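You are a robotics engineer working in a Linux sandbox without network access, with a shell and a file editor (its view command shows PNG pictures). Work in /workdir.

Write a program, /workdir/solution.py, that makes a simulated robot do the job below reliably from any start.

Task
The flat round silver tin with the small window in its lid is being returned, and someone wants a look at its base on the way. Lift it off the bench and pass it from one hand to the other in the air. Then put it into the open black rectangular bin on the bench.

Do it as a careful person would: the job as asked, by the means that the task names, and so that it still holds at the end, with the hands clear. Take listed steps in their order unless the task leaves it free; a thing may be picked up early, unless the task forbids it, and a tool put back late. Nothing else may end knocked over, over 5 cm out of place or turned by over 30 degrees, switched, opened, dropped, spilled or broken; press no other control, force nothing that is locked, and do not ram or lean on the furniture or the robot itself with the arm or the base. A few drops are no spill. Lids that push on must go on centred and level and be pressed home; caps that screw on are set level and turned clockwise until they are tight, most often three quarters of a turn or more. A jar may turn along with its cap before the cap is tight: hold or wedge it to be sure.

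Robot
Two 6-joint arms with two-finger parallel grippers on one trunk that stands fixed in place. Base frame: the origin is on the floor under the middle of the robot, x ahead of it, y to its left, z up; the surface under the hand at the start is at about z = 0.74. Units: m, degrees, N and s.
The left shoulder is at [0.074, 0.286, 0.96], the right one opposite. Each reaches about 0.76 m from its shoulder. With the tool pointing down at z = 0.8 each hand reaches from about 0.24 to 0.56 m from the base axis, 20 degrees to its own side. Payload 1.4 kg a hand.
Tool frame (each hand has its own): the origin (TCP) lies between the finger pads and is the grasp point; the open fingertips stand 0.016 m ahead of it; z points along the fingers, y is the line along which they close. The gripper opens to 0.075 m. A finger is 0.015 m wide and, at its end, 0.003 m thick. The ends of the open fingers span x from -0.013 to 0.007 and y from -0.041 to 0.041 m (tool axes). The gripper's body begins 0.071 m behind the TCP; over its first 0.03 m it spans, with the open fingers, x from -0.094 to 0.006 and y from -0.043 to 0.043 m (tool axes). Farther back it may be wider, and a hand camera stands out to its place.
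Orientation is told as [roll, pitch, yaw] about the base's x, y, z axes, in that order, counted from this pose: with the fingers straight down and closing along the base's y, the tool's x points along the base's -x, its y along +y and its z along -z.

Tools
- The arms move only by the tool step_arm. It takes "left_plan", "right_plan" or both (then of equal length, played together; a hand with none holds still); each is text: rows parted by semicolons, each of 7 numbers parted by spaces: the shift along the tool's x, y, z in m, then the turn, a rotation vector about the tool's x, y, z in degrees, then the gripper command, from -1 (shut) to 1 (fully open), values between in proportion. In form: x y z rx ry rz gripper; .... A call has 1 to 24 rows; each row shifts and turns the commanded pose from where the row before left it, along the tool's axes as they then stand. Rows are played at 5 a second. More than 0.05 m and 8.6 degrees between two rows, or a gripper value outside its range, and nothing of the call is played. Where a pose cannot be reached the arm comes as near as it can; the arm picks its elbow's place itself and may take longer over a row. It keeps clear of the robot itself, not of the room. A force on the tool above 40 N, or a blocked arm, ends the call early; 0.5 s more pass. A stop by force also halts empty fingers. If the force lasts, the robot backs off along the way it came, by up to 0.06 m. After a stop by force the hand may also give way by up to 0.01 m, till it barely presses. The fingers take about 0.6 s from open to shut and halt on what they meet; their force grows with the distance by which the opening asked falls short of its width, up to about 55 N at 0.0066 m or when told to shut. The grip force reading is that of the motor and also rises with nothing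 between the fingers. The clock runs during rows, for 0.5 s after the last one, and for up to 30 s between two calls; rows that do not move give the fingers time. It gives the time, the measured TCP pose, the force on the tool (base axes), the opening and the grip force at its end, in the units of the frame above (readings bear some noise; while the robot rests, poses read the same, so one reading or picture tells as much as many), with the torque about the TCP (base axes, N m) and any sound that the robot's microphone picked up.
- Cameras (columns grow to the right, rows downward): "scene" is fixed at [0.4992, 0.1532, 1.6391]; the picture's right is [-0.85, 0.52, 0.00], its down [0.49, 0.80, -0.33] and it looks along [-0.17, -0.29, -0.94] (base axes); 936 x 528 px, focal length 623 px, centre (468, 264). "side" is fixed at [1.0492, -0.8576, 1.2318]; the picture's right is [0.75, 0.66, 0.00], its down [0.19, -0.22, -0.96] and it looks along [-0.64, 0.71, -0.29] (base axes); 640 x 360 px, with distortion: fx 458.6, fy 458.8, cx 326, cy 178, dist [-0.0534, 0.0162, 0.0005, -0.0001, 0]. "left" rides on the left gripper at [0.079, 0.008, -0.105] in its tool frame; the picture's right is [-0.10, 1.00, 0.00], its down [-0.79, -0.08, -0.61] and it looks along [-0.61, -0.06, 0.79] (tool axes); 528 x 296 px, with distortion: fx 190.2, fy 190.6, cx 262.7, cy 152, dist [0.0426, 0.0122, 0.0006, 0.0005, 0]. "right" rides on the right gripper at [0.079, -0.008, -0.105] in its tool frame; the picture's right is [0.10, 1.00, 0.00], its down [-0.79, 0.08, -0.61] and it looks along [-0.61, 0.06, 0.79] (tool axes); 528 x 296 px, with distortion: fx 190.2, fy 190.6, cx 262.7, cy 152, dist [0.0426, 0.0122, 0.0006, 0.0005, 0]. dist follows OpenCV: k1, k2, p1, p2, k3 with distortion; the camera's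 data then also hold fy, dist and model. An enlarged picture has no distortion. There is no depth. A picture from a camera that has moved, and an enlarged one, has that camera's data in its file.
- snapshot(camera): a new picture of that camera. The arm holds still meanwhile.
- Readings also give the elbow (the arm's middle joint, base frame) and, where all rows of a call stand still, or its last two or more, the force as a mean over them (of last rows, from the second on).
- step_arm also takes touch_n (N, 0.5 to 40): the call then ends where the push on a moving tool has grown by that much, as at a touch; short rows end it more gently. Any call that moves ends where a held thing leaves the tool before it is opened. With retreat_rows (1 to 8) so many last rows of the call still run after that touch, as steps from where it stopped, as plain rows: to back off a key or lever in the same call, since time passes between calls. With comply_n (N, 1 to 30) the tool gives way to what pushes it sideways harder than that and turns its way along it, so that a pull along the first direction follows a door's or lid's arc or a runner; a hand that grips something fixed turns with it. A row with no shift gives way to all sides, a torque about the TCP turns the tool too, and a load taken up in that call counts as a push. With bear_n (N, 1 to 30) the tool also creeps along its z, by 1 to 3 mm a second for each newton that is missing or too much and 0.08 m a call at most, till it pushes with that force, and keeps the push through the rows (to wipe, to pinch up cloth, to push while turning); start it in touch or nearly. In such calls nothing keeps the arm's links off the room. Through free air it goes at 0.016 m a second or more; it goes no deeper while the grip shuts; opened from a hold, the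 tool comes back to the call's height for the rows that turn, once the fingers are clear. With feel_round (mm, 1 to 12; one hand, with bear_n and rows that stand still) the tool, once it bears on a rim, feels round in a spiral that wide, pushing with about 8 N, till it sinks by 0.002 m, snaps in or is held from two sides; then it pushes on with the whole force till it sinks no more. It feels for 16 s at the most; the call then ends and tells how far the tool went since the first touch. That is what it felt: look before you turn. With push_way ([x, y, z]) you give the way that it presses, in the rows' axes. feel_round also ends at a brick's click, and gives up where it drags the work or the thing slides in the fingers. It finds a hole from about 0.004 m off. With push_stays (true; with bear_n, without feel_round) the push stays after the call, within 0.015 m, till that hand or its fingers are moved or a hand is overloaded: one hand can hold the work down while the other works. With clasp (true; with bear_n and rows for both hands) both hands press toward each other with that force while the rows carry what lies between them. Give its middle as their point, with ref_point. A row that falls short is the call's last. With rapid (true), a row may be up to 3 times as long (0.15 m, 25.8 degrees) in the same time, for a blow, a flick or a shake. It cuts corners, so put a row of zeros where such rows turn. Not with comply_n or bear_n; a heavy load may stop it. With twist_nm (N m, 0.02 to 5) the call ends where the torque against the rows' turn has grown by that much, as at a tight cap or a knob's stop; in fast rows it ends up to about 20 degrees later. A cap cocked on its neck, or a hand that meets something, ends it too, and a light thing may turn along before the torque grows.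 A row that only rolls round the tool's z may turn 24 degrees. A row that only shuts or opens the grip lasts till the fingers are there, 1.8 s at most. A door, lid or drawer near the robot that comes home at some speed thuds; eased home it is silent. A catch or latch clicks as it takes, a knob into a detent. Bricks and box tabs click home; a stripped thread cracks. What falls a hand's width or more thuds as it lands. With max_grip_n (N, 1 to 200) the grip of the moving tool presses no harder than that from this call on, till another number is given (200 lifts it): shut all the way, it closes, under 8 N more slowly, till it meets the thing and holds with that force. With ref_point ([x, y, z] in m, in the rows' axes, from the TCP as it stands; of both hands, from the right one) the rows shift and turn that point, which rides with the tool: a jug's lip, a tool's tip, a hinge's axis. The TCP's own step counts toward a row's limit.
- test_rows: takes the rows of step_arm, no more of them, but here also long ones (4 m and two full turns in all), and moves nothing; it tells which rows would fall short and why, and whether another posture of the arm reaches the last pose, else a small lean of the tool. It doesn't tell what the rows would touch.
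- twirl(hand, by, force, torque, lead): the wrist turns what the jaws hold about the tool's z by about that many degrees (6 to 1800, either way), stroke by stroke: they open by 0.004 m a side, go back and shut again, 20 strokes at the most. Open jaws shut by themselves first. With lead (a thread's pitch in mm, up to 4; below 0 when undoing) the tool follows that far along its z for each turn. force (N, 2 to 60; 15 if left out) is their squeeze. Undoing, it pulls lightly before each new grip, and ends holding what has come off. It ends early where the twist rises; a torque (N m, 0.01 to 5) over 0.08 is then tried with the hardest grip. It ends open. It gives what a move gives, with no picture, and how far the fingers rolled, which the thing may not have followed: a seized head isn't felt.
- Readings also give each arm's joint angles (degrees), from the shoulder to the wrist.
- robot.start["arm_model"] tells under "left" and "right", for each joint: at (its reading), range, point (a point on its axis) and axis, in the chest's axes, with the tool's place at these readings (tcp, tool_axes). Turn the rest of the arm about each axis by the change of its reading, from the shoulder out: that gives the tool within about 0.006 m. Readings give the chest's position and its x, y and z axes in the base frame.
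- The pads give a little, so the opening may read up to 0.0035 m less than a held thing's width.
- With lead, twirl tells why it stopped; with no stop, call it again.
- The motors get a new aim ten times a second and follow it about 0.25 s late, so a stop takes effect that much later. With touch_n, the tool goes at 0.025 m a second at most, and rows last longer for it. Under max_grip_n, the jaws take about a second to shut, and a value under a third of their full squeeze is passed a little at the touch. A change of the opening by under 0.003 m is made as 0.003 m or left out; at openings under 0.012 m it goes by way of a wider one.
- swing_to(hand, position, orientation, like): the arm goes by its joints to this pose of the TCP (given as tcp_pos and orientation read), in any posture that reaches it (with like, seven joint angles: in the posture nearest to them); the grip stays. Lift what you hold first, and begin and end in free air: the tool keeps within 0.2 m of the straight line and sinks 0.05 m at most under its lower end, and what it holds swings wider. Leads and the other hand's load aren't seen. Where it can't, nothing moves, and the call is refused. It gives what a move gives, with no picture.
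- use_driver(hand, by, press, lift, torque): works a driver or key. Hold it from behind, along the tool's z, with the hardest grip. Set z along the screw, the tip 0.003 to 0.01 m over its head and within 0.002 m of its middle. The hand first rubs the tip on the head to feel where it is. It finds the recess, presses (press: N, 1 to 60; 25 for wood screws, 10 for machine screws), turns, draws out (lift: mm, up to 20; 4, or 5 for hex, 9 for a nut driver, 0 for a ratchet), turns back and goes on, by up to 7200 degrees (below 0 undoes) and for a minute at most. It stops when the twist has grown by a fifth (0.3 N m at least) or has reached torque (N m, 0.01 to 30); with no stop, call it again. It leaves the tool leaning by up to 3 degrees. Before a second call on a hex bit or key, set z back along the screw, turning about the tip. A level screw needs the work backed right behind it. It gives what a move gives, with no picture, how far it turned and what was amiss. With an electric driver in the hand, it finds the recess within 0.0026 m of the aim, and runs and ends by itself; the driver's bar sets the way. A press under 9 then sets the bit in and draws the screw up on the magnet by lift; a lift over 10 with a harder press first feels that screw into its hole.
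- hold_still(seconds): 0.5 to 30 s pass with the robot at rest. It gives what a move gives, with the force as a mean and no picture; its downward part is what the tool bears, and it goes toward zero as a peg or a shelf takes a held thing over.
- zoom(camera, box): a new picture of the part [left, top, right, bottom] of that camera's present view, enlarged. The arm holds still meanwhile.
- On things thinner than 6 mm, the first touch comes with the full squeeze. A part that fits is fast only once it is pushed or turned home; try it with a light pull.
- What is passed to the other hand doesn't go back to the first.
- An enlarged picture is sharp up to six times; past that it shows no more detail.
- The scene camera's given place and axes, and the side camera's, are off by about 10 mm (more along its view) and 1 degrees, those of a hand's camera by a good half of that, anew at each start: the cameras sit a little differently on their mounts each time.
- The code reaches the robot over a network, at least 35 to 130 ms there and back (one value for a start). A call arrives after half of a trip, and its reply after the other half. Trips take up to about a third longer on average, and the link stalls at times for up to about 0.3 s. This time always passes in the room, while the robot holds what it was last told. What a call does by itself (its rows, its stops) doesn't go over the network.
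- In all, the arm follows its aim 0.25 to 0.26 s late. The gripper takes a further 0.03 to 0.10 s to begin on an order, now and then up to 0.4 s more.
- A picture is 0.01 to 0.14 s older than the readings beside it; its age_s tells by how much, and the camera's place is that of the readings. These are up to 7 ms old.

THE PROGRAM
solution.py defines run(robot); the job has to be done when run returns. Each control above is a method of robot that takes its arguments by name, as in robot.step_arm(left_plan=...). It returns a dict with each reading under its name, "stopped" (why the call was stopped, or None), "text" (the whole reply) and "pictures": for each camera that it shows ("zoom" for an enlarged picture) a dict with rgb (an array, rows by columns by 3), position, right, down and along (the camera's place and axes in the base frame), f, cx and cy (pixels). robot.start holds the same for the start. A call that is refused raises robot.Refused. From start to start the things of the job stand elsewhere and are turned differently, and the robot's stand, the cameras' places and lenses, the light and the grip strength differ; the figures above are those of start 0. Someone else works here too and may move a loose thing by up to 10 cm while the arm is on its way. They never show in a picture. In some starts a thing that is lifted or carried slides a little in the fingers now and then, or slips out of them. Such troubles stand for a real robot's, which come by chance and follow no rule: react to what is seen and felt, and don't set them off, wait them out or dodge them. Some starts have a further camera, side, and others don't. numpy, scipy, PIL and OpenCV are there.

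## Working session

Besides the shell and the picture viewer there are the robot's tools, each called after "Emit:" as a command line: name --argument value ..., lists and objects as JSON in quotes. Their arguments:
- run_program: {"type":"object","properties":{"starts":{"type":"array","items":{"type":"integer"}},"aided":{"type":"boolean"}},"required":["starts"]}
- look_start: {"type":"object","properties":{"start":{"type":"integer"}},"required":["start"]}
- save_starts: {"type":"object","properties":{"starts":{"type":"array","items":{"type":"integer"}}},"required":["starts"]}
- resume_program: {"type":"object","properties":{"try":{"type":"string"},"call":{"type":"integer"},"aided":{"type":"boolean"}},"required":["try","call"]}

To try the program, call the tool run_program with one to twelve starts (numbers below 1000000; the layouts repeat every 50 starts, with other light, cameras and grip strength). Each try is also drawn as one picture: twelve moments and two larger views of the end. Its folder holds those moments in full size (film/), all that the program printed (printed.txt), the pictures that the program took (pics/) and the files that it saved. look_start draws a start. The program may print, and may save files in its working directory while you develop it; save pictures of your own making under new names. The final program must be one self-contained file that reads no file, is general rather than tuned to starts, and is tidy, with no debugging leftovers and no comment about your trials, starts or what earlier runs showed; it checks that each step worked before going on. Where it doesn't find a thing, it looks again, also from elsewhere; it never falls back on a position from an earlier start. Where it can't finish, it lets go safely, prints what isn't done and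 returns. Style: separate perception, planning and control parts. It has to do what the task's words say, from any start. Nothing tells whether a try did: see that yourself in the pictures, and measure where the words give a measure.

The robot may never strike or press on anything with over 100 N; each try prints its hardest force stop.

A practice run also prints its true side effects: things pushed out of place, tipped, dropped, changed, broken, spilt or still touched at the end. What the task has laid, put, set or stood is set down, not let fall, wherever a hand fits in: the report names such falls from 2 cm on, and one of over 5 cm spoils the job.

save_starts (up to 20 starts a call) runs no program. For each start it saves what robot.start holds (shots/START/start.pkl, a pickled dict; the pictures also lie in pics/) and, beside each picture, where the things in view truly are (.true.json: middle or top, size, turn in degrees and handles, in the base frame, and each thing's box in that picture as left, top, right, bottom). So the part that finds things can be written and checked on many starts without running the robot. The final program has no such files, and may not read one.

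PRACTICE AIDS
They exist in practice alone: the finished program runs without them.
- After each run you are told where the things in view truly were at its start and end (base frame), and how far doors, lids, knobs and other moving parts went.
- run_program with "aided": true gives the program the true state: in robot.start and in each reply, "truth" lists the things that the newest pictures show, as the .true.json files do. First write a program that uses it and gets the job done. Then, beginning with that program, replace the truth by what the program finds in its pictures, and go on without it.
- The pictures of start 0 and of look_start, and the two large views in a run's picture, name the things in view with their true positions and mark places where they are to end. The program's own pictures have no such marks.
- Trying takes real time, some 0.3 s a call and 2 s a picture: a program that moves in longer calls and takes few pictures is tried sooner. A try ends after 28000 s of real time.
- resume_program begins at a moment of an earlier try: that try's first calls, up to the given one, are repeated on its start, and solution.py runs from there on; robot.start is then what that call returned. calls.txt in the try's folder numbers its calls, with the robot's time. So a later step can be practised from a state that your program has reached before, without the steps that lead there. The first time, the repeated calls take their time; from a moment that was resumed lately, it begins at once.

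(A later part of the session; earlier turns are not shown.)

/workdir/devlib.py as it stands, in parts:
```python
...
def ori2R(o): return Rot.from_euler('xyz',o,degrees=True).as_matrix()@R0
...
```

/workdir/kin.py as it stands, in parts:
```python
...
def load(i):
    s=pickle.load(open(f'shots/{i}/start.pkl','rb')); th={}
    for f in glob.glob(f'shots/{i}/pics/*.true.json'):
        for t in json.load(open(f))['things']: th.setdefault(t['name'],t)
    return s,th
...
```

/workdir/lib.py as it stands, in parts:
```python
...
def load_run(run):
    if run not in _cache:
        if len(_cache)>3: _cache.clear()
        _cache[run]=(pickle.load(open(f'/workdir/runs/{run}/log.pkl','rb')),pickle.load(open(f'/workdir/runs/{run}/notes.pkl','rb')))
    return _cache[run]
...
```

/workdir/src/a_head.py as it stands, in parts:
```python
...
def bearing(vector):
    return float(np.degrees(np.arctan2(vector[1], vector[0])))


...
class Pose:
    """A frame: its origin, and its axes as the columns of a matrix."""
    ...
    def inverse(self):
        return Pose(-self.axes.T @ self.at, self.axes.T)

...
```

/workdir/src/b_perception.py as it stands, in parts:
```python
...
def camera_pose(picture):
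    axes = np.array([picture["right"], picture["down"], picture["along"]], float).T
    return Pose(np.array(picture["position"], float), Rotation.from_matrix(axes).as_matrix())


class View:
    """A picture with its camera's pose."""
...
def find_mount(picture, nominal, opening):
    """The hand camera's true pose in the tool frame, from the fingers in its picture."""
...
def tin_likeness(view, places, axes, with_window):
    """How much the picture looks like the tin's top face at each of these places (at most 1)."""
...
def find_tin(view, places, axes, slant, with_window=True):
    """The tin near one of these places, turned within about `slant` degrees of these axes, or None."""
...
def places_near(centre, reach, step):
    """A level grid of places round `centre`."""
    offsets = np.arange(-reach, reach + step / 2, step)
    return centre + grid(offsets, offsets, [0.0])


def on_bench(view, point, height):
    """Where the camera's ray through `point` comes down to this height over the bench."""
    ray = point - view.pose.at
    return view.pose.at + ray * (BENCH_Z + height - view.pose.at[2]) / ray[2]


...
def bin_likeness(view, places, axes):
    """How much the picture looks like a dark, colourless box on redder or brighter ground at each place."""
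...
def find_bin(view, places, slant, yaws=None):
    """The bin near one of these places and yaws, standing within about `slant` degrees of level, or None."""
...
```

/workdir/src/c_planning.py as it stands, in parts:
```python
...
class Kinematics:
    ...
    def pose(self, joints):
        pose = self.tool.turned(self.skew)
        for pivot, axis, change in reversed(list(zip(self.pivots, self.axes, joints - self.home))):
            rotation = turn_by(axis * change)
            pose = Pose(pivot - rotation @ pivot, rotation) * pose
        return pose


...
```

```bash
cd /workdir && cat tp1.py; echo ------; cat tp2.py; echo ------; cat kin.py | head -40; echo; ls shots | head -60; ls shots/0 shots/0/pics; cat shots/0/pics/*scene.true.json | head -80; nproc; cat pm2.py; cat tpl.py
```

```text
import time,sys
exec(open('src/a_head.py').read()+open('src/b_perception.py').read())
from kin import load,ori2R
np.set_printoptions(precision=1,suppress=True,linewidth=160)
for i in range(50):
    s,th=load(i); c=np.array(th['desiccant tin']['centre']); line='%2d'%i
    t=time.process_time()
    v=View(s['pictures']['scene'],camera_pose(s['pictures']['scene']))
    f=find_tin(v,bench_places((0.55,0),(0.35,0.6),0.005,TIN_HEIGHT/2),np.eye(3),1.0)
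    line+=' scene %s fit %.2f like %.2f %.1fs'%((f.pose.at-c)*1e3,f.fitting,f.likeness,time.process_time()-t) if f else ' scene NONE'
    for h in ('right','left'):
        pic=s['pictures'][h]; tool=Pose(np.array(s[h+'_tcp_pos']),ori2R(s[h+'_orientation']))
        t=time.process_time()
        m=find_mount(pic,tool.inverse()*camera_pose(pic),0.075)
        v=View(pic,tool*m.pose); v.hide_gripper(tool,0.075)
        f=find_tin(v,bench_places(c,(0.15,0.15),0.004,TIN_HEIGHT/2),np.eye(3),4.0)
        line+=' | %s m%.2f '%(h,m.fitting)+('%s tilt %.1f fit %.2f/%.2f like %.2f'%((f.pose.at-c)*1e3,angle_between(f.pose.axes[:,2],UP),f.fitting,f.in_sight,f.likeness) if f else 'NONE')
    print(line)
------
import time,sys
exec(open('src/a_head.py').read()+open('src/b_perception.py').read())
from kin import load,ori2R
np.set_printoptions(precision=0,suppress=True,linewidth=160)
Z=[]
for i in range(50):
    s,th=load(i); c=np.array(th['returns bin']['centre'])*[1,1,0]+[0,0,0.74]; yaw=th['returns bin']['yaw']; line='%2d'%i
    def rep(f): return '%s yaw %.0f tilt %.1f fit %.2f/%.2f like %.2f'%((f.pose.at-c)*1e3,(bearing(f.pose.axes[:,0])-yaw+90)%180-90,angle_between(f.pose.axes[:,2],UP),f.fitting,f.in_sight,f.likeness) if f else 'NONE'
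    t=time.process_time()
    v=View(s['pictures']['scene'],camera_pose(s['pictures']['scene']))
    f=find_bin(v,bench_places((0.55,0.05),(0.3,0.45),0.008,0),1.0)
    line+=' scene '+rep(f)+' %.1fs'%(time.process_time()-t)
    g=find_tin(v,bench_places((0.55,0),(0.35,0.6),0.005,TIN_HEIGHT/2),np.eye(3),1.0); Z.append([g.pose.at[2]-0.7525,g.fitting,f.pose.at[2]-0.74 if f else 0])
    for h in ('left',):
        pic=s['pictures'][h]; tool=Pose(np.array(s[h+'_tcp_pos']),ori2R(s[h+'_orientation']))
        m=find_mount(pic,tool.inverse()*camera_pose(pic),0.075)
        v=View(pic,tool*m.pose); v.hide_gripper(tool,0.075)
        f=find_bin(v,bench_places(c,(0.15,0.15),0.008,0),4.0)
        line+=' | m%.2f '%m.fitting+rep(f)
    print(line)
print(np.mean(Z,0)*1e3,np.std(Z,0)*1e3)
------
import numpy as np, pickle, json, glob
from scipy.spatial.transform import Rotation as Rot
R0=np.diag([-1.,1,-1])
def ori2R(o): return Rot.from_euler('xyz',o,degrees=True).as_matrix()@R0
def R2ori(R): return Rot.from_matrix(R@R0.T).as_euler('xyz',degrees=True)
class Arm:
    def __init__(s,st,hand):
        m=st['arm_model'][hand]; k=[0,1,3,4,5,6]
        c=np.array(st['chest position']); A=np.array(st['chest axes']).T
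        s.at=np.radians(np.array(m['at'])[k]); s.rng=np.radians(np.array(m['range'])[k])
        s.pt=np.array(m['point'])[k]@A.T+c; s.ax=np.array(m['axis'])[k]@A.T
        s.ax/=np.linalg.norm(s.ax,axis=1)[:,None]
        s.p=A@np.array(m['tcp'])+c; s.R=Rot.from_matrix(A@np.array(m['tool_axes']).T).as_matrix()
    def fk(s,q,full=False):
        R=np.eye(3); t=np.zeros(3); P=[];Ax=[]
        for i in range(6):
            P.append(R@s.pt[i]+t); Ax.append(R@s.ax[i])
            Ri=Rot.from_rotvec(s.ax[i]*(q[i]-s.at[i])).as_matrix()
            t=t+R@(s.pt[i]-Ri@s.pt[i]); R=R@Ri
        if full: return R@s.p+t,R@s.R,np.array(P),np.array(Ax)
        return R@s.p+t,R@s.R
    def ik(s,p,R,q0=None,it=80):
        q=np.array(s.at if q0 is None else q0,float)
        for _ in range(it):
            pp,RR,P,A=s.fk(q,True)
            e=np.r_[p-pp,0.3*Rot.from_matrix(R@RR.T).as_rotvec()]
            if np.linalg.norm(e)<1e-5: break
            J=np.vstack([np.cross(A,pp-P).T,0.3*A.T])
            dq=J.T@np.linalg.solve(J@J.T+1e-4*np.eye(6),e)
            dq*=min(1,0.3/np.abs(dq).max())
            q=np.clip(q+dq,s.rng[:,0],s.rng[:,1])
        return q,np.linalg.norm(e)
def load(i):
    s=pickle.load(open(f'shots/{i}/start.pkl','rb')); th={}
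    for f in glob.glob(f'shots/{i}/pics/*.true.json'):
        for t in json.load(open(f))['things']: th.setdefault(t['name'],t)
    return s,th
def Rz(a): return Rot.from_euler('z',a,degrees=True).as_matrix()
def Ry(a): return Rot.from_euler('y',a,degrees=True).as_matrix()
def Rx(a): return Rot.from_euler('x',a,degrees=True).as_matrix()

0
1
10
11
12
13
14
15
16
17
18
19
2
20
21
22
23
24
25
26
27
28
29
3
30
31
32
33
34
35
36
37
38
39
4
40
41
42
43
44
45
46
47
48
49
5
6
7
8
9
shots/0:
pics
start.pkl

shots/0/pics:
000_left.json
000_left.png
000_left.true.json
000_right.json
000_right.png
000_right.true.json
000_scene.json
000_scene.png
000_scene.true.json
000_side.json
000_side.png
000_side.true.json
{"time_s": 0.0, "things": [{"name": "desiccant tin", "centre": [0.361, -0.252, 0.752], "size": [0.066, 0.066, 0.025], "yaw": -98.0, "tilt": 0, "foot_top_z": [0.74, 0.765], "box": [376, 177, 420, 222]}, {"name": "returns bin", "centre": [0.542, 0.061, 0.775], "size": [0.14, 0.2, 0.07], "yaw": -11.0, "tilt": 0, "foot_top_z": [0.74, 0.81], "box": [315, 349, 467, 528]}, {"name": "lithium cell", "centre": [0.518, -0.37, 0.749], "size": [0.066, 0.017, 0.018], "yaw": -83.0, "tilt": 0, "foot_top_z": [0.74, 0.758], "box": [257, 170, 290, 207]}, {"name": "lithium cell", "centre": [0.562, -0.37, 0.749], "size": [0.066, 0.017, 0.018], "yaw": -88.0, "tilt": 0, "foot_top_z": [0.74, 0.758], "box": [233, 182, 262, 221]}, {"name": "keystone jack", "centre": [0.516, -0.47, 0.755], "size": [0.017, 0.031, 0.022], "yaw": -98.0, "tilt": 0, "foot_top_z": [0.744, 0.766], "box": [234, 128, 255, 140]}, {"name": "lithium cell", "centre": [0.606, -0.37, 0.749], "size": [0.066, 0.017, 0.018], "yaw": -93.0, "tilt": 0, "foot_top_z": [0.74, 0.758], "box": [208, 195, 234, 235]}, {"name": "keystone jack", "centre":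 [0.517, -0.501, 0.755], "size": [0.017, 0.031, 0.022], "yaw": -107.0, "tilt": 0, "foot_top_z": [0.744, 0.766], "box": [226, 115, 250, 133]}, {"name": "keystone jack", "centre": [0.568, -0.472, 0.755], "size": [0.017, 0.031, 0.022], "yaw": -108.0, "tilt": 0, "foot_top_z": [0.744, 0.766], "box": [203, 142, 225, 155]}, {"name": "lithium cell", "centre": [0.65, -0.37, 0.749], "size": [0.066, 0.017, 0.018], "yaw": -98.0, "tilt": 0, "foot_top_z": [0.74, 0.758], "box": [182, 207, 206, 249]}, {"name": "white test lead", "centre": [0.501, 0.324, 0.743], "corners": [[0.512, 0.217, 0.743], [0.522, 0.428, 0.746], [0.482, 0.453, 0.746], [0.49, 0.214, 0.743]], "top_z": 0.746, "box": [475, 523, 496, 528]}, {"name": "keystone jack", "centre": [0.566, -0.505, 0.755], "size": [0.017, 0.031, 0.022], "yaw": -97.0, "tilt": 0, "foot_top_z": [0.744, 0.766], "box": [196, 125, 222, 145]}, {"name": "keystone jack", "centre": [0.521, -0.537, 0.755], "size": [0.017, 0.031, 0.022], "yaw": -114.0, "tilt": 0, "foot_top_z": [0.744, 0.766], "box": [215, 99, 238, 116]}, {"name": "jacks bin", "centre": [0.565, -0.51, 0.762], "size": [0.12, 0.15, 0.045], "yaw": -90.0, "tilt": 0, "foot_top_z": [0.74, 0.785], "box": [142, 75, 268, 185]}]}2
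"""pm2.py out cols scale run:call[:l,t,r,b] ..."""
import sys,pickle,numpy as np,cv2
out,cols,scale=sys.argv[1],int(sys.argv[2]),float(sys.argv[3]); ims=[]; L={}
for a in sys.argv[4:]:
    run,n=a.split(':')[:2]
    log=L.setdefault(run,None) or pickle.load(open(f'runs/{run}/log.pkl','rb')); L[run]=log
    for k,p in log[int(n)][2]['pictures'].items():
        im=cv2.resize(p['rgb'][...,::-1],(int(528*scale),int(296*scale)),interpolation=cv2.INTER_AREA).copy()
        cv2.putText(im,f'{run[4:]} {n}',(4,16),0,0.5,(0,255,255),1); ims.append(im)
while len(ims)%cols: ims.append(np.zeros_like(ims[0]))
cv2.imwrite(out,np.vstack([np.hstack(ims[i:i+cols]) for i in range(0,len(ims),cols)]))
from lib import *
np.set_printoptions(precision=0)
for i in range(50):
    s,th=load(i); KR=Kinematics(s,'right'); KL=Kinematics(s,'left')
    c=np.array(th['desiccant tin']['centre']); b=th['returns bin']; B=upright(*b['centre'][:2],0.74,b['yaw'])
    t=time.process_time(); p=plan_pick(KR,c,B,[]); t1=time.process_time()
    line='%2d '%i
    if p:
        g=p.grip(c); line+='sw %3.0f t %4.1f sl %2.0f rm %3.0f'%(p.heading-bearing(c-KR.base),p.tilt,1e3*KR.slack(g.at,g.axes),1e3*wall_distance(B.inward(g.outward(hand_points(.075)))).min())
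        h=rim_grip(p.tilt).inverse(); w=plan_passing(KR,KL,h,B); sh=plan_showing(KR,h)
        line+=' | show %2.0f pass %s %2.0f sl %2.0f aside %3.0f'%(KR.least_slack([sh])*1e3,w.tin.at[:2]*100,bearing(w.tin.axes[:,0]),1e3*min(KR.least_slack([w.tin*h.inverse()]),KL.least_slack([w.overlook(),w.grip()])),1e3*beyond_walls(B.inward(w.tin.at)))
    else: line+='NO PICK'
    held=RECEIVING_GRIP.inverse(); q=plan_placing(KL,B,held,0.025,w.grip()); t2=time.process_time()
    if q:
        T=q.station(B,0); far=B.outward(BIN_CORNERS)[:,0].max()
        line+=' | az %4.0f t %.0f rm %2.0f sl %2.0f far %.2f beh %3.0f'%(bearing(T.axes[:,2]),angle_between(T.axes[:,2],-UP),q.room*1e3,1e3*KL.slack(T.at,T.axes),far,1e3*(far-q.station(B,.1).outward(hand_points(.055))[:,0].max()))
    print(line,'%.1f'%(t2-t1) if i<3 else '')
```

View /workdir/start0/pics/000_scene.png

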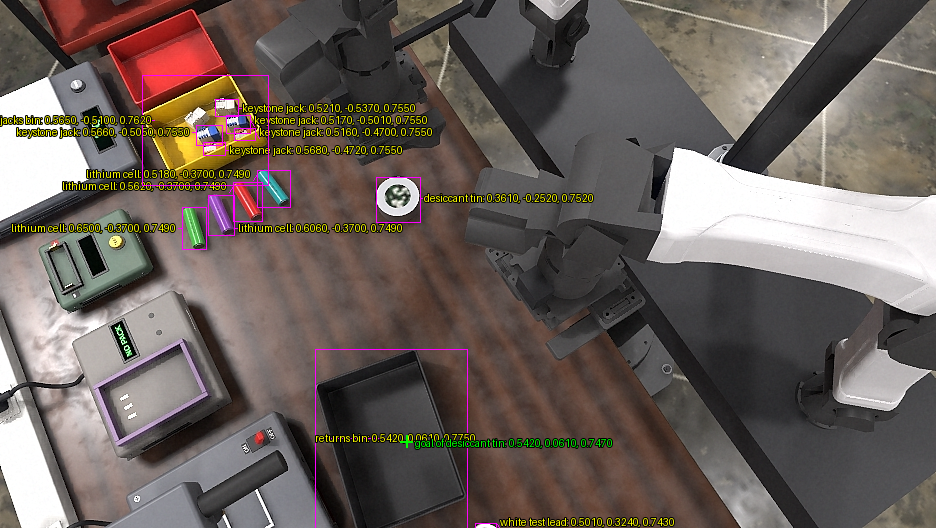

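```bash
cd /workdir && cat runs/006_start4/dev.txt | cut -c1-220; ls runs/006_start4; cat runs/006_start4/printed.txt
```

```text
## scene tin=[ 442.1 -300.4  752.5] bin=([416.7 143.9 740. ] z[ 0.   0.  57.3] yaw 97)
  1 t  2.9 step l rows 8  at [332.2 330.  979.6] F [2.5, -0.5, 1.8] w 74.9/74.9 q [ -6  -4 108  61  88  -6] 
  2 t  5.3 step r rows 8  at [ 388.4 -299.8  864.2] F [4.5, -0.5, 0.7] w 74.9/74.9 q [  0  -1 137   9  90   0] 
  3 snapshot {'camera': 'right'} tin [0.447, -0.308, 0.752] yaw -118.0 tilt 0 bin [0.421, 0.12, 0.775] yaw -82.0 tilt 0
## pick look hand=([ 387.7 -300.2  864.4] z[ 32.4   0.  -47.2] yaw -180) skew [0. 0. 0.] seen=([ 450.6 -308.8  760.9] z[-2.3  0.9 57.2] yaw 0) sight 1.00 fit 0.81
  4 snapshot {'camera': 'right'} tin [0.447, -0.308, 0.752] yaw -118.0 tilt 0 bin [0.421, 0.12, 0.775] yaw -82.0 tilt 0
  5 zoom {'camera': 'right', 'box': [190, 43, 310, 133]} tin [0.447, -0.308, 0.752] yaw -118.0 tilt 0 bin [0.421, 0.12, 0.775] yaw -82.0 tilt 0
## pick pick=Pick(heading=np.float64(-1.0574944732734206), tilt=np.float64(35.0))
  6 t  7.0 step r rows 2  at [ 412.3 -304.5  802.6] F [-1.4, 0.0, 3.1] w 74.9/74.9 q [  0  14 142 -14  91   0] 
  7 t  7.8 step r rows 1  at [ 408.4 -307.3  792.7] F [1.6, 1.0, -0.2] w 74.9/74.9 q [ -1  15 142 -14  91   0] 
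  8 t  8.6 step r rows 1  at [ 409.3 -306.6  793.1] F [-0.6, -0.1, -0.2] w 74.9/74.9 q [  0  15 142 -14  91   0] 
  9 t  9.3 step r rows 1  at [ 409.5 -306.9  793.6] F [0.0, 0.7, -2.9] w 74.9/74.9 q [ -1  15 142 -14  91   0] 
 10 snapshot {'camera': 'right'} tin [0.447, -0.308, 0.752] yaw -118.0 tilt 0 bin [0.421, 0.12, 0.775] yaw -82.0 tilt 0
## pick look hand=([ 408.9 -306.9  793.8] z[ 32.6  -0.8 -47.1] yaw 179) skew [-0.8  2.3  0.5] seen=([ 446.6 -309.1  757.5] z[ 0.3  0.2 57.3] yaw -0) sight 1.00 fit 0.81
 11 t 10.2 step r rows 1  at [ 411.8 -307.4  795.4] F [-2.0, -0.4, -1.3] w 74.9/74.9 q [ -1  15 141 -14  91   0] 
 12 snapshot {'camera': 'right'} tin [0.447, -0.308, 0.752] yaw -118.0 tilt 0 bin [0.421, 0.12, 0.775] yaw -82.0 tilt 0
## pick look hand=([ 411.5 -307.3  795.3] z[ 32.9  -0.7 -46.9] yaw 179) skew [-0.9  2.   0.6] seen=([ 447.  -309.4  757.5] z[ 0.   0.  57.3] yaw -0) sight 1.00 fit 0.79
 13 t 11.1 step r rows 1  at [ 411.6 -309.2  795.3] F [-2.4, 0.9, -0.7] w 74.9/74.9 q [ -1  15 141 -14  91   0] 
 14 t 13.5 step r rows 9 {'touch_n': 10} at [ 441.2 -310.7  768.4] F [-3.4, 0.2, 2.7] w 74.9/74.9 q [ -1  26 135 -18  91  -1] 
## reached ok=True gap=[-0.7  1.4  2.4]
 15 snapshot {'camera': 'right'} tin [0.447, -0.308, 0.752] yaw -118.0 tilt 0 bin [0.421, 0.12, 0.775] yaw -82.0 tilt 0
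 16 t 14.8 step r rows 1 {'max_grip_n': 35} at [ 443.6 -310.2  769.5] F [-2.4, -0.1, 1.1] w 74.9/65.0 q [ -1  26 135 -18  91  -1] 
 17 t 15.9 hold r rows 1 {'seconds': 0.5} at [ 443.6 -310.2  769.4] F [-1.9, 0.0, 0.6] w 74.9/65.0 q [ -1  26 135 -18  91  -1] 
## shut ok=True w=0.0650
 18 t 17.2 step r rows 4  at [ 439.  -309.7  888.8] F [-0.5, 0.2, -4.1] w 74.9/65.0 q [ -1   6 124  14  91  -1] 
 19 snapshot {'camera': 'right'} tin [0.441, -0.309, 0.87] yaw -118.0 tilt 2 bin [0.421, 0.12, 0.775] yaw -82.0 tilt 0
 20 t 21.4 step r rows 17  at [ 491.7 -132.8  979. ] F [0.2, -0.9, 4.1] w 74.9/65.0 q [  29   15  146  -63   98 -102] 
 21 t 23.9 hold r rows 1 {'seconds': 2} at [ 491.6 -132.6  979.1] F [0.6, -0.7, 3.2] w 74.9/65.0 q [  29   15  146  -63   98 -102] 
 22 t 27.4 step r rows 14  at [427.4 -41.  944.3] F [-0.6, 1.2, 0.2] w 74.9/65.0 q [ 23  15 109  16  47 -40] 
 23 t 29.8 step l rows 9  at [ 402.9   46.5 1081.7] F [-2.9, 2.0, -4.0] w 74.9/65.0 q [20 20 71 62 51 32] 
 24 snapshot {'camera': 'left'} tin [0.428, -0.036, 0.927] yaw -37.0 tilt 19 bin [0.421, 0.12, 0.775] yaw -82.0 tilt 0
## pass look hand=([ 402.6   46.5 1082.1] z[  7.3 -41.  -39.4] yaw -176) skew [0. 0. 0.] seen=None expected=([427.8 -31.2 935.8] z[ -3.9 -18.5  54.1] yaw 80)
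 25 t 31.4 step l rows 4  at [ 411.8   54.  1022.3] F [1.4, -0.1, 2.4] w 74.9/65.0 q [ 13  18 105  14  25  40] 
 26 t 32.2 step l rows 1  at [ 409.8   58.4 1016. ] F [0.3, 0.2, 1.6] w 74.9/65.0 q [ 12  18 106  14  25  40] 
 27 snapshot {'camera': 'left'} tin [0.428, -0.036, 0.927] yaw -37.0 tilt 19 bin [0.421, 0.12, 0.775] yaw -82.0 tilt 0
 28 t 33.4 step l rows 2  at [418.1  46.8 963.9] F [-0.5, 0.9, 2.4] w 74.9/65.0 q [ 14  24 111   0  26  43] 
 29 snapshot {'camera': 'left'} tin [0.428, -0.036, 0.927] yaw -37.0 tilt 19 bin [0.421, 0.12, 0.775] yaw -82.0 tilt 0
 30 t 36.9 step l rows 14 {'touch_n': 10} at [418.2 -14.2 936.2] F [-4.6, 1.5, 1.8] w 74.9/65.0 q [ 22  31 110 -14  32  53] 
## reached ok=True gap=[-5.2 -4.5 -0. ]
 31 snapshot {'camera': 'left'} tin [0.428, -0.036, 0.927] yaw -37.0 tilt 19 bin [0.421, 0.12, 0.775] yaw -82.0 tilt 0
 32 t 39.5 step l rows 1 {'max_grip_n': 35} at [419.  -17.4 942.4] F [-1.5, -0.9, 0.0] w 24.8/65.0 q [ 22  31 109 -14  32  54] 
 33 t 40.6 hold r rows 1 {'seconds': 0.5} at [426.  -41.  943.3] F [-0.7, 1.0, -1.6] w 24.8/65.0 q [ 23  15 108  16  47 -40] 
## shut ok=True w=0.0248
 34 t 41.6 step r rows 1  at [426.8 -40.9 944.1] F [-0.8, -0.1, -2.1] w 24.8/74.9 q [ 23  15 108  16  47 -40] 
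 35 t 43.0 step r rows 4  at [ 421.2 -106.3  964.9] F [4.7, 1.5, 0.6] w 24.8/74.9 q [ 14   9 110  27  41 -51] 
 36 t 46.0 step r rows 12  at [ 329.1 -329.5  979.8] F [3.8, 0.8, 0.9] w 24.8/74.9 q [ -6  -6 110  59  88  -8] 
 37 t 47.1 hold r rows 1 {'seconds': 0.5} at [ 328.9 -329.8  980. ] F [2.1, 0.5, -1.2] w 24.8/74.9 q [ -6  -6 110  59  88  -8] 
 38 t 49.7 step l rows 6  at [403.7 156.3 905.8] F [-1.4, -1.1, 0.1] w 24.8/74.9 q [ 9 26 95 52 62 17] 
 39 t 50.5 step l rows 1  at [407.6 157.5 917.7] F [-1.8, -1.5, 0.7] w 24.8/74.9 q [ 8 25 94 53 62 17] 
 40 snapshot {'camera': 'left'} tin [0.406, 0.151, 0.897] yaw -19.0 tilt 62 bin [0.421, 0.12, 0.775] yaw -82.0 tilt 0
## bin look hand=([407.8 157.5 917.9] z[  3.2 -28.1 -49.8] yaw -174) skew [0. 0. 0.] seen=([403.5 106.3 744. ] z[ 0.2  3.3 57.2] yaw 97) sight 0.52 fit 0.83
## placing room=0.0075 tilt=30.0000
 41 t 52.7 step l rows 2  at [396.6 120.6 886.1] F [4.3, 0.7, 0.5] w 24.8/74.9 q [ 13  26 100  42  58  18] 
 42 t 53.5 step l rows 1  at [391.  117.8 875.9] F [-1.1, 0.7, 0.9] w 24.8/74.9 q [ 14  28 101  42  58  18] 
 43 t 54.3 step l rows 1  at [390.7 117.9 875.9] F [1.9, 0.1, 1.0] w 24.8/74.9 q [ 14  28 101  42  58  18] 
 44 snapshot {'camera': 'left'} tin [0.39, 0.113, 0.856] yaw -25.0 tilt 58 bin [0.421, 0.12, 0.775] yaw -82.0 tilt 0
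## bin look hand=([390.7 117.8 876.2] z[  0.9 -28.7 -49.6] yaw -178) skew [-3.3 -0.5  0.3] seen=([428.7 118.3 744.8] z[-4.2 -0.1 57.1] yaw 101) sight 0.56 fit 0.76
 45 t 55.3 step l rows 1  at [400.6 116.6 868.5] F [1.7, 1.5, 0.0] w 24.8/74.9 q [ 13  27 104  36  59  22] 
 46 t 56.1 step l rows 1  at [406.3 119.4 879.2] F [8.4, -1.4, 0.4] w 24.8/74.9 q [ 13  25 104  35  60  22] 
 47 t 57.0 step l rows 1  at [405.2 118.1 878. ] F [0.5, -0.1, -0.6] w 24.8/74.9 q [ 13  25 104  35  60  22] 
 48 t 58.4 step l rows 4  at [409.8 102.6 825.3] F [0.6, 0.5, 1.8] w 24.8/74.9 q [ 15  32 108  23  60  25] 
 49 t 59.2 step l rows 1  at [407.3 102.3 817.4] F [-1.1, 0.5, 1.8] w 24.8/74.9 q [ 15  33 108  22  60  25] 
 50 t 61.3 step l rows 6 {'touch_n': 6} at [407.3  97.  799.5] F [2.3, -0.1, -0.3] w 24.8/74.9 q [ 16  36 109  18  60  26] {'stopped': "stopped in row 6 (left hand): the force on the tool changed by as much as was asked;
## reached ok=True gap=[-0.4  0.4  4.9]
 51 snapshot {'camera': 'left'} tin [0.409, 0.092, 0.778] yaw -19.0 tilt 58 bin [0.421, 0.12, 0.775] yaw -82.0 tilt 0
 52 t 62.3 step l rows 1  at [406.2  97.3 799.4] F [-1.0, 1.5, 0.0] w 54.5/74.9 q [ 16  36 109  19  60  26] 
 53 snapshot {'camera': 'left'} tin [0.406, 0.1, 0.776] yaw -25.0 tilt 45 bin [0.421, 0.12, 0.775] yaw -82.0 tilt 0
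 54 t 64.2 step l rows 6  at [401.1 109.9 834.4] F [-0.4, 0.2, -4.2] w 54.5/74.9 q [ 15  30 107  28  61  24] 
 55 t 65.6 step l rows 4  at [402.1 129.  919.5] F [-3.0, -0.7, -3.5] w 54.5/74.9 q [ 12  21 100  45  60  21] 
 56 snapshot {'camera': 'left'} tin [0.406, 0.097, 0.756] yaw -28.0 tilt 0 bin [0.421, 0.12, 0.775] yaw -82.0 tilt 0
 57 t 67.5 step l rows 6  at [335.4 329.6 983.2] F [4.4, 1.5, 2.4] w 54.5/74.9 q [ -9  -7 110  58  83 -10] 
 58 snapshot {'camera': 'scene'} tin [0.406, 0.097, 0.756] yaw -28.0 tilt 0 bin [0.421, 0.12, 0.775] yaw -82.0 tilt 0
calls.txt
dev.txt
film
film.png
log.pkl
notes.pkl
pics
printed.txt
solution.py
```

```bash
cd /workdir && cat > tp3.py <<'EOF'
from lib import *
np.set_printoptions(precision=0)
lo,hi=int(sys.argv[1]),int(sys.argv[2])
for i in range(lo,hi):
    s,th=load(i); c=np.array(th['desiccant tin']['centre']); b=np.array(th['returns bin']['centre'])*[1,1,0]+[0,0,0.74]; yaw=th['returns bin']['yaw']; line='%2d'%i
    for cam in ('scene','side'):
        if cam not in s['pictures']: continue
        t=time.process_time()
        v=View(s['pictures'][cam],camera_pose(s['pictures'][cam]))
        f=find_tin(v,places_near(np.array([0.5,-0.1,0.7525]),0.4,0.005),np.eye(3),1.0)
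        line+=' | %s tin %s f%.2f/%.2f l%.2f %.1fs'%(cam[:2],(on_bench(v,f.pose.at,.0125)-c)[:2]*1e3,f.fitting,f.in_sight,tin_likeness(v,f.pose.at[None],f.pose.axes,True)[0],time.process_time()-t) if f else ' | %s tin NONE'%cam[:2]
        t=time.process_time()
        f=find_bin(v,places_near(np.array([0.52,0.05,0.74]),0.32,0.01),1.0)
        line+=' bin %s y%.0f f%.2f/%.2f l%.2f %.1fs'%((on_bench(v,f.pose.at,0)-b)[:2]*1e3,(bearing(f.pose.axes[:,0])-yaw+90)%180-90,f.fitting,f.in_sight,bin_likeness(v,f.pose.at[None],f.pose.axes)[0],time.process_time()-t) if f else ' bin NONE'
    for h in ('right','left'):
        pic=s['pictures'][h]; tool=Pose(np.array(s[h+'_tcp_pos']),ori2R(s[h+'_orientation']))
        nominal=tool.inverse()*camera_pose(pic)
        m=find_mount(pic,nominal,0.075)
        line+=' | m%.2f'%m.fitting
    print(line,flush=True)
EOF
(OMP_NUM_THREADS=1 python3 tp3.py 0 25 > /tmp/a.txt & OMP_NUM_THREADS=1 python3 tp3.py 25 50 > /tmp/b.txt; wait); cat /tmp/a.txt /tmp/b.txt
```

```text
 0 | sc tin [ 12. -11.] f1.00/1.00 l0.97 0.4s bin [15. -8.] y-0 f0.99/0.94 l0.75 0.4s | si tin [0. 8.] f1.00/1.00 l0.87 0.3s bin [-0. 17.] y1 f0.77/1.00 l0.89 0.4s | m0.99 | m0.99
 1 | sc tin [21. -9.] f1.00/1.00 l0.95 0.2s bin [27.  2.] y-2 f0.86/1.00 l0.91 0.4s | si tin [-5.  7.] f1.00/1.00 l0.94 0.3s bin [-9.  8.] y-1 f0.65/1.00 l0.82 0.5s | m1.00 | m0.97
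 2 | sc tin [ 13. -13.] f0.99/1.00 l0.92 0.2s bin [13. -8.] y0 f0.99/0.92 l0.92 0.3s | si tin [ 0. -2.] f0.88/1.00 l0.55 0.2s bin [ 0. -4.] y0 f0.72/0.80 l0.87 0.3s | m1.00 | m0.97
 3 | sc tin [ 5. -6.] f1.00/1.00 l0.97 0.2s bin [  7. -10.] y0 f0.89/1.00 l0.76 0.4s | si tin [ 3. -2.] f0.97/1.00 l0.75 0.2s bin [2. 5.] y2 f0.66/1.00 l0.82 0.3s | m0.99 | m0.96
 4 | sc tin [-6.  9.] f0.99/1.00 l0.90 0.2s bin [-1.  8.] y-1 f0.77/1.00 l0.93 0.4s | si tin [1. 3.] f1.00/1.00 l0.91 0.2s bin [-1.  5.] y0 f0.70/1.00 l0.94 0.5s | m0.97 | m0.90
 5 | sc tin [11. 16.] f1.00/1.00 l0.94 0.2s bin [11. 18.] y0 f0.67/1.00 l0.34 0.3s | si tin [-1.  0.] f1.00/1.00 l0.89 0.2s bin [8. 6.] y-1 f0.57/1.00 l0.84 0.4s | m0.96 | m1.00
 6 | sc tin [-15.   1.] f0.99/1.00 l0.88 0.2s bin [-12.   2.] y-1 f0.94/1.00 l0.94 0.4s | si tin [3. 9.] f0.97/1.00 l0.85 0.2s bin [3. 5.] y1 f0.84/0.77 l0.80 0.4s | m0.97 | m0.99
 7 | sc tin [-10.  -8.] f1.00/1.00 l0.98 0.3s bin [-13. -15.] y1 f0.87/1.00 l0.89 0.4s | si tin [ -6. -25.] f0.92/1.00 l0.60 0.3s bin [ -4. -26.] y-1 f0.68/1.00 l0.75 0.4s | m1.00 | m0.91
 8 | sc tin [-2.  7.] f1.00/1.00 l0.96 0.2s bin [-4.  8.] y1 f0.94/1.00 l0.85 0.2s | si tin [  1. -10.] f1.00/1.00 l0.90 0.2s bin [ 6. -5.] y-1 f0.61/1.00 l0.82 0.4s | m0.96 | m0.99
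 9 | sc tin [ 9. -2.] f1.00/1.00 l0.97 0.2s bin [ 8. -2.] y-0 f0.71/1.00 l0.64 0.5s | si tin [19. -5.] f0.97/1.00 l0.80 0.3s bin [27. -9.] y-1 f0.67/1.00 l0.89 0.4s | m0.96 | m0.97
10 | sc tin [-17.   0.] f0.97/1.00 l0.76 0.2s bin [-20.  -2.] y0 f0.78/1.00 l0.88 0.4s | si tin [-17.   7.] f0.94/1.00 l0.74 0.3s bin [-29.  19.] y1 f0.82/1.00 l0.89 0.3s | m0.99 | m0.99
11 | sc tin [6. 0.] f1.00/1.00 l0.93 0.2s bin [ 6. -2.] y-1 f0.92/1.00 l0.94 0.3s | si tin [ 5. -9.] f1.00/1.00 l0.72 0.2s bin [ 3. -7.] y-0 f0.61/1.00 l0.91 0.4s | m0.99 | m0.99
12 | sc tin [-6.  4.] f0.99/1.00 l0.67 0.2s bin [-7.  7.] y0 f0.94/1.00 l0.89 0.4s | si tin [22. 11.] f1.00/1.00 l0.40 0.2s bin NONE | m1.00 | m1.00
13 | sc tin [-0. -1.] f1.00/1.00 l0.89 0.2s bin [-1. -3.] y0 f0.91/1.00 l0.92 0.3s | si tin [-5. -3.] f0.94/1.00 l0.68 0.2s bin [-4. -5.] y-1 f0.84/0.88 l0.97 0.3s | m0.95 | m0.99
14 | sc tin [10.  4.] f0.99/1.00 l0.96 0.2s bin [11. -0.] y1 f0.81/1.00 l0.91 0.3s | si tin [-5. -0.] f1.00/1.00 l0.91 0.2s bin [-16.  -0.] y1 f0.57/1.00 l0.81 0.4s | m0.99 | m0.95
15 | sc tin [  7. -12.] f1.00/1.00 l0.97 0.2s bin [  6. -10.] y0 f0.99/1.00 l0.87 0.4s | si tin [-3. -1.] f0.94/1.00 l0.79 0.2s bin [-8.  3.] y0 f0.79/1.00 l0.95 0.3s | m0.97 | m0.92
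16 | sc tin [7. 2.] f1.00/1.00 l0.96 0.2s bin [ 7. -1.] y0 f0.94/1.00 l0.87 0.4s | si tin [-9. -8.] f0.96/1.00 l0.82 0.2s bin NONE | m0.97 | m0.97
17 | sc tin [22. 23.] f0.99/1.00 l0.91 0.2s bin [23. 31.] y-1 f0.92/1.00 l0.87 0.4s | si tin [-13.  -4.] f0.92/1.00 l0.67 0.2s bin [-17.  -2.] y-1 f0.70/1.00 l0.86 0.3s | m1.00 | m0.99
18 | sc tin [ 4. -6.] f1.00/1.00 l0.92 0.2s bin [ 5. -1.] y-1 f0.98/1.00 l0.62 0.4s | si tin [ 1. -7.] f1.00/1.00 l0.76 0.2s bin [2. 1.] y-1 f0.65/1.00 l0.58 0.3s | m0.99 | m0.97
19 | sc tin [-27.   1.] f1.00/1.00 l0.94 0.2s bin [-26.   1.] y0 f0.89/1.00 l0.72 0.4s | si tin [ 2. -6.] f0.85/1.00 l0.53 0.2s bin [ 3. -6.] y-0 f0.81/1.00 l0.90 0.3s | m0.99 | m0.96
20 | sc tin [ -3. -22.] f0.99/1.00 l0.95 0.2s bin [ -5. -25.] y0 f0.85/1.00 l0.92 0.3s | si tin [ 22. -18.] f1.00/1.00 l0.85 0.2s bin [ 22. -22.] y-1 f0.70/1.00 l0.85 0.3s | m0.99 | m0.96
21 | sc tin [-15.  -7.] f1.00/1.00 l0.96 0.2s bin [-12.  -4.] y-1 f0.94/1.00 l0.91 0.3s | si tin [-2.  0.] f0.97/1.00 l0.88 0.2s bin [-8.  4.] y-1 f0.74/1.00 l0.81 0.3s | m0.96 | m0.96
22 | sc tin [-1. 19.] f1.00/1.00 l0.90 0.2s bin [-2. 15.] y0 f0.89/1.00 l0.94 0.3s | si tin NONE bin [-7.  7.] y0 f0.58/1.00 l0.63 0.3s | m0.97 | m0.97
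23 | sc tin [-11.  -5.] f1.00/1.00 l0.89 0.2s bin [-17.  -2.] y1 f0.95/1.00 l0.88 0.2s | si tin [17. -8.] f1.00/1.00 l0.71 0.2s bin [16. -9.] y-1 f0.82/1.00 l0.93 0.3s | m0.94 | m0.95
24 | sc tin [ 20. -19.] f1.00/1.00 l0.90 0.2s bin [ 20. -13.] y-0 f0.99/1.00 l0.91 0.3s | si tin [ 7. -7.] f0.94/1.00 l0.78 0.2s bin [ 6. -1.] y0 f0.94/0.85 l0.93 0.3s | m0.97 | m1.00
25 | sc tin [4. 5.] f0.99/1.00 l0.92 0.3s bin [4. 3.] y0 f0.98/0.84 l0.87 0.3s | si tin [-2. -5.] f0.86/1.00 l0.38 0.2s bin [-1. -6.] y1 f0.75/1.00 l0.80 0.3s | m0.99 | m0.95
26 | sc tin [ 2. -4.] f0.99/1.00 l0.96 0.2s bin [ 4. -2.] y-1 f0.89/1.00 l0.91 0.3s | si tin [-3.  0.] f0.94/1.00 l0.90 0.2s bin [-10.   3.] y-0 f0.80/1.00 l0.88 0.3s | m0.96 | m1.00
27 | sc tin [  0. -13.] f1.00/1.00 l0.97 0.2s bin [  5. -10.] y-1 f0.81/1.00 l0.78 0.3s | si tin [-8.  8.] f0.93/1.00 l0.82 0.2s bin [-9. 11.] y-1 f0.65/1.00 l0.89 0.5s | m1.00 | m0.99
28 | sc tin [ 2. -2.] f1.00/1.00 l0.94 0.3s bin [  1. -11.] y1 f0.99/1.00 l0.93 0.4s | si tin [21. 22.] f0.94/1.00 l0.79 0.4s bin [17. 13.] y0 f0.93/0.90 l0.96 0.4s | m0.94 | m0.99
29 | sc tin [ -8. -14.] f0.99/1.00 l0.90 0.3s bin [ -8. -12.] y0 f1.00/1.00 l0.79 0.5s | si tin [-15.  17.] f1.00/1.00 l0.79 0.3s bin [-17.  25.] y-0 f0.70/1.00 l0.87 0.5s | m0.99 | m0.97
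30 | sc tin [13. 15.] f0.99/1.00 l0.90 0.3s bin [14. 14.] y0 f0.93/1.00 l0.90 0.4s | si tin [ 25. -28.] f1.00/1.00 l0.85 0.3s bin [ 22. -24.] y1 f0.68/1.00 l0.88 0.4s | m0.96 | m0.99
31 | sc tin [-8. -7.] f0.99/1.00 l0.95 0.2s bin [-9. -6.] y0 f0.89/1.00 l0.94 0.3s | si tin [-0. 14.] f0.93/1.00 l0.79 0.2s bin [-1.  8.] y1 f0.94/0.76 l0.80 0.3s | m0.99 | m0.99
32 | sc tin [28.  3.] f0.99/1.00 l0.93 0.2s bin [25.  5.] y1 f0.74/1.00 l0.70 0.3s | si tin [-4. -5.] f0.97/1.00 l0.82 0.2s bin [-6.  3.] y-1 f0.88/1.00 l0.83 0.3s | m0.99 | m1.00
33 | sc tin [-26.  30.] f1.00/1.00 l0.97 0.2s bin [-24.  25.] y-0 f0.96/1.00 l0.87 0.5s | si tin [16. -5.] f1.00/1.00 l0.89 0.3s bin [14. -1.] y-0 f0.70/1.00 l0.90 0.4s | m0.97 | m0.99
34 | sc tin [ 1. -6.] f1.00/1.00 l0.95 0.3s bin [ 2. -7.] y-0 f0.99/1.00 l0.82 0.4s | si tin [12.  1.] f0.96/1.00 l0.66 0.4s bin [15. -3.] y-1 f0.88/1.00 l0.84 0.4s | m0.92 | m1.00
35 | sc tin [-12.  -1.] f0.99/1.00 l0.84 0.2s bin [-8. -2.] y-0 f0.63/1.00 l0.64 0.4s | si tin [10.  3.] f0.97/1.00 l0.55 0.2s bin [ 4. -0.] y1 f0.85/0.91 l0.94 0.4s | m0.92 | m1.00
36 | sc tin [-20.   5.] f1.00/1.00 l0.93 0.2s bin [-20.  11.] y1 f0.90/1.00 l0.71 0.4s | si tin [ 15. -10.] f0.97/1.00 l0.44 0.3s bin [12. -8.] y3 f0.75/1.00 l0.92 0.4s | m0.99 | m0.99
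37 | sc tin [-17.   9.] f0.99/1.00 l0.88 0.2s bin [-12.   8.] y-0 f0.82/1.00 l0.92 0.4s | si tin [7. 0.] f0.97/1.00 l0.82 0.3s bin NONE | m1.00 | m0.94
38 | sc tin [-9. 29.] f1.00/1.00 l0.96 0.3s bin [-10.  20.] y-0 f0.99/0.95 l0.90 0.4s | si tin NONE bin [ 5. -5.] y1 f0.60/0.85 l0.84 0.5s | m0.99 | m1.00
39 | sc tin [11. -5.] f1.00/1.00 l0.97 0.3s bin [14. -6.] y-1 f0.96/1.00 l0.84 0.5s | si tin [-13.  10.] f0.99/1.00 l0.80 0.3s bin [-17.  16.] y-1 f0.73/1.00 l0.91 0.4s | m0.96 | m0.99
40 | sc tin [20.  4.] f0.99/1.00 l0.93 0.2s bin [19.  7.] y0 f1.00/0.67 l0.92 0.4s | si tin [  2. -26.] f0.97/1.00 l0.85 0.4s bin [  6. -27.] y-1 f0.64/1.00 l0.86 0.3s | m1.00 | m0.95
41 | sc tin [  6. -20.] f1.00/1.00 l0.92 0.2s bin [  5. -18.] y-0 f0.99/1.00 l0.84 0.3s | si tin [  8. -10.] f0.96/1.00 l0.85 0.2s bin [  8. -10.] y1 f0.65/1.00 l0.90 0.3s | m0.96 | m0.96
42 | sc tin [  4. -12.] f1.00/1.00 l0.90 0.2s bin [  9. -10.] y-1 f0.61/1.00 l0.59 0.3s | si tin [-7. 21.] f0.96/1.00 l0.81 0.3s bin [-11.  37.] y-4 f0.68/1.00 l0.84 0.4s | m0.96 | m1.00
43 | sc tin [  2. -12.] f1.00/1.00 l0.98 0.2s bin [ 4. -9.] y-1 f0.94/1.00 l0.83 0.4s | si tin [-2. -8.] f1.00/1.00 l0.89 0.3s bin [-0. -9.] y-0 f0.70/1.00 l0.67 0.4s | m1.00 | m0.99
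44 | sc tin [ 24. -37.] f0.99/1.00 l0.96 0.2s bin [ 23. -32.] y1 f0.96/1.00 l0.81 0.4s | si tin [-15.  -5.] f0.97/1.00 l0.88 0.3s bin [-13.  -3.] y1 f0.89/1.00 l0.90 0.5s | m0.99 | m0.88
45 | sc tin [  8. -20.] f1.00/1.00 l0.91 0.2s bin [ 15. -17.] y-1 f0.65/1.00 l0.90 0.5s | si tin [-8.  1.] f0.97/1.00 l0.75 0.2s bin [-1.  6.] y-0 f0.62/1.00 l0.75 0.4s | m0.97 | m0.99
46 | sc tin [-11.   5.] f1.00/1.00 l0.92 0.2s bin [-13.   9.] y0 f1.00/1.00 l0.94 0.4s | si tin [-7. 14.] f0.94/1.00 l0.69 0.3s bin [-9. 20.] y-1 f0.84/1.00 l0.93 0.5s | m0.95 | m0.99
47 | sc tin [29. -0.] f1.00/1.00 l0.90 0.2s bin [27. -6.] y1 f0.73/1.00 l0.72 0.4s | si tin [-4. -3.] f0.96/1.00 l0.87 0.2s bin [-7. -2.] y-0 f0.74/1.00 l0.47 0.4s | m0.94 | m0.99
48 | sc tin [9. 1.] f1.00/1.00 l0.86 0.2s bin [10.  5.] y-0 f0.91/1.00 l0.86 0.4s | si tin [  5. -11.] f0.93/1.00 l0.69 0.2s bin [  8. -14.] y3 f0.76/1.00 l0.81 0.4s | m0.97 | m0.97
49 | sc tin [-26. -22.] f0.99/1.00 l0.93 0.1s bin [-22. -22.] y-1 f0.73/1.00 l0.89 0.3s | si tin [-7. 13.] f0.97/1.00 l0.78 0.2s bin [-11.  17.] y1 f0.68/1.00 l0.79 0.2s | m0.99 | m0.97
```

```bash
cd /workdir && python3 - <<'EOF'
from lib import *
log,notes=load_run('006_start4')
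for n in (4,5):
    r=log[n][2]; print(n,[k for k in r.keys()])
    for k,p in r['pictures'].items(): print(k,{a:(b if a!='rgb' else b.shape) for a,b in p.items()})
print(log[50][2]['stopped']); print(log[50][2]['text'][:1500])
EOF
python3 pm2.py viz/m.png 3 1 006_start4:19 006_start4:24 006_start4:31 006_start4:40 006_start4:44 006_start4:56 006_start8:19 006_start6:19 006_start4:5
```

```text
4 ['stopped', 'text', 'taken', 'truth', 'pictures']
right {'position': array([ 0.3, -0.3,  0.9]), 'right': array([-0.1,  1. , -0.1]), 'down': array([0.3, 0.1, 1. ]), 'along': array([ 1. ,  0.1, -0.3]), 'f': 190.2, 'cx': 262.7, 'cy': 152.0, 'fy': 190.6, 'dist': array([0., 0., 0., 0., 0.]), 'model': 'radial', 'age_s': 0.102, 'rgb': (296, 528, 3)}
5 ['stopped', 'text', '3.35 times; it has an f, cx and cy of its own', 'truth', 'pictures']
zoom {'position': array([ 0.3, -0.3,  0.9]), 'right': array([-0.1,  1. , -0.1]), 'down': array([0.3, 0.1, 1. ]), 'along': array([ 1. ,  0.1, -0.3]), 'f': 637.1, 'cx': 305.9, 'cy': 359.3, 'age_s': 0.126, 'rgb': (296, 528, 3)}
stopped in row 6 (left hand): the force on the tool changed by as much as was asked; the commanded pose now lies on the row's line, as far along as the tool got
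t: 61.3
left_tcp_pos: [0.4073, 0.097, 0.7995]
left_orientation: [-33.6, -3.6, 6.2]
left_wrist_force: [2.3, -0.1, -0.3]
left_wrist_torque: [0.04, -0.02, -0.01]
left_grip_width: 0.0248
left_finger_force: 32.5
left_joint angles: [16.1, 35.6, 0.0, 108.6, 18.5, 60.5, 25.8]
left_elbow: [0.2269, 0.2519, 1.175]
right_tcp_pos: [0.3291, -0.3295, 0.9802]
right_orientation: [-0.5, -17.1, 1.7]
right_wrist_force: [-0.4, 0.8, 0.2]
right_wrist_torque: [0.0, -0.01, 0.02]
right_grip_width: 0.0749
right_finger_force: 0.0
right_joint angles: [-6.1, -6.6, 0.0, 110.2, 59.3, 88.2, -7.5]
right_elbow: [0.0499, -0.299, 1.222]
left joints allow a turn about the tool's z of: [150.0, -90.0]
chest position: [0.0001, -0.0, 0.96]
chest axes: [[1.0, 0.0, 0.0], [0.0, 1.0, 0.0], [0.0, 0.0, 1.0]]
stopped in row 6 (left hand): the force on the tool changed by as much as was asked; the commanded pose now lies on the row's line, as far along as the tool got
```

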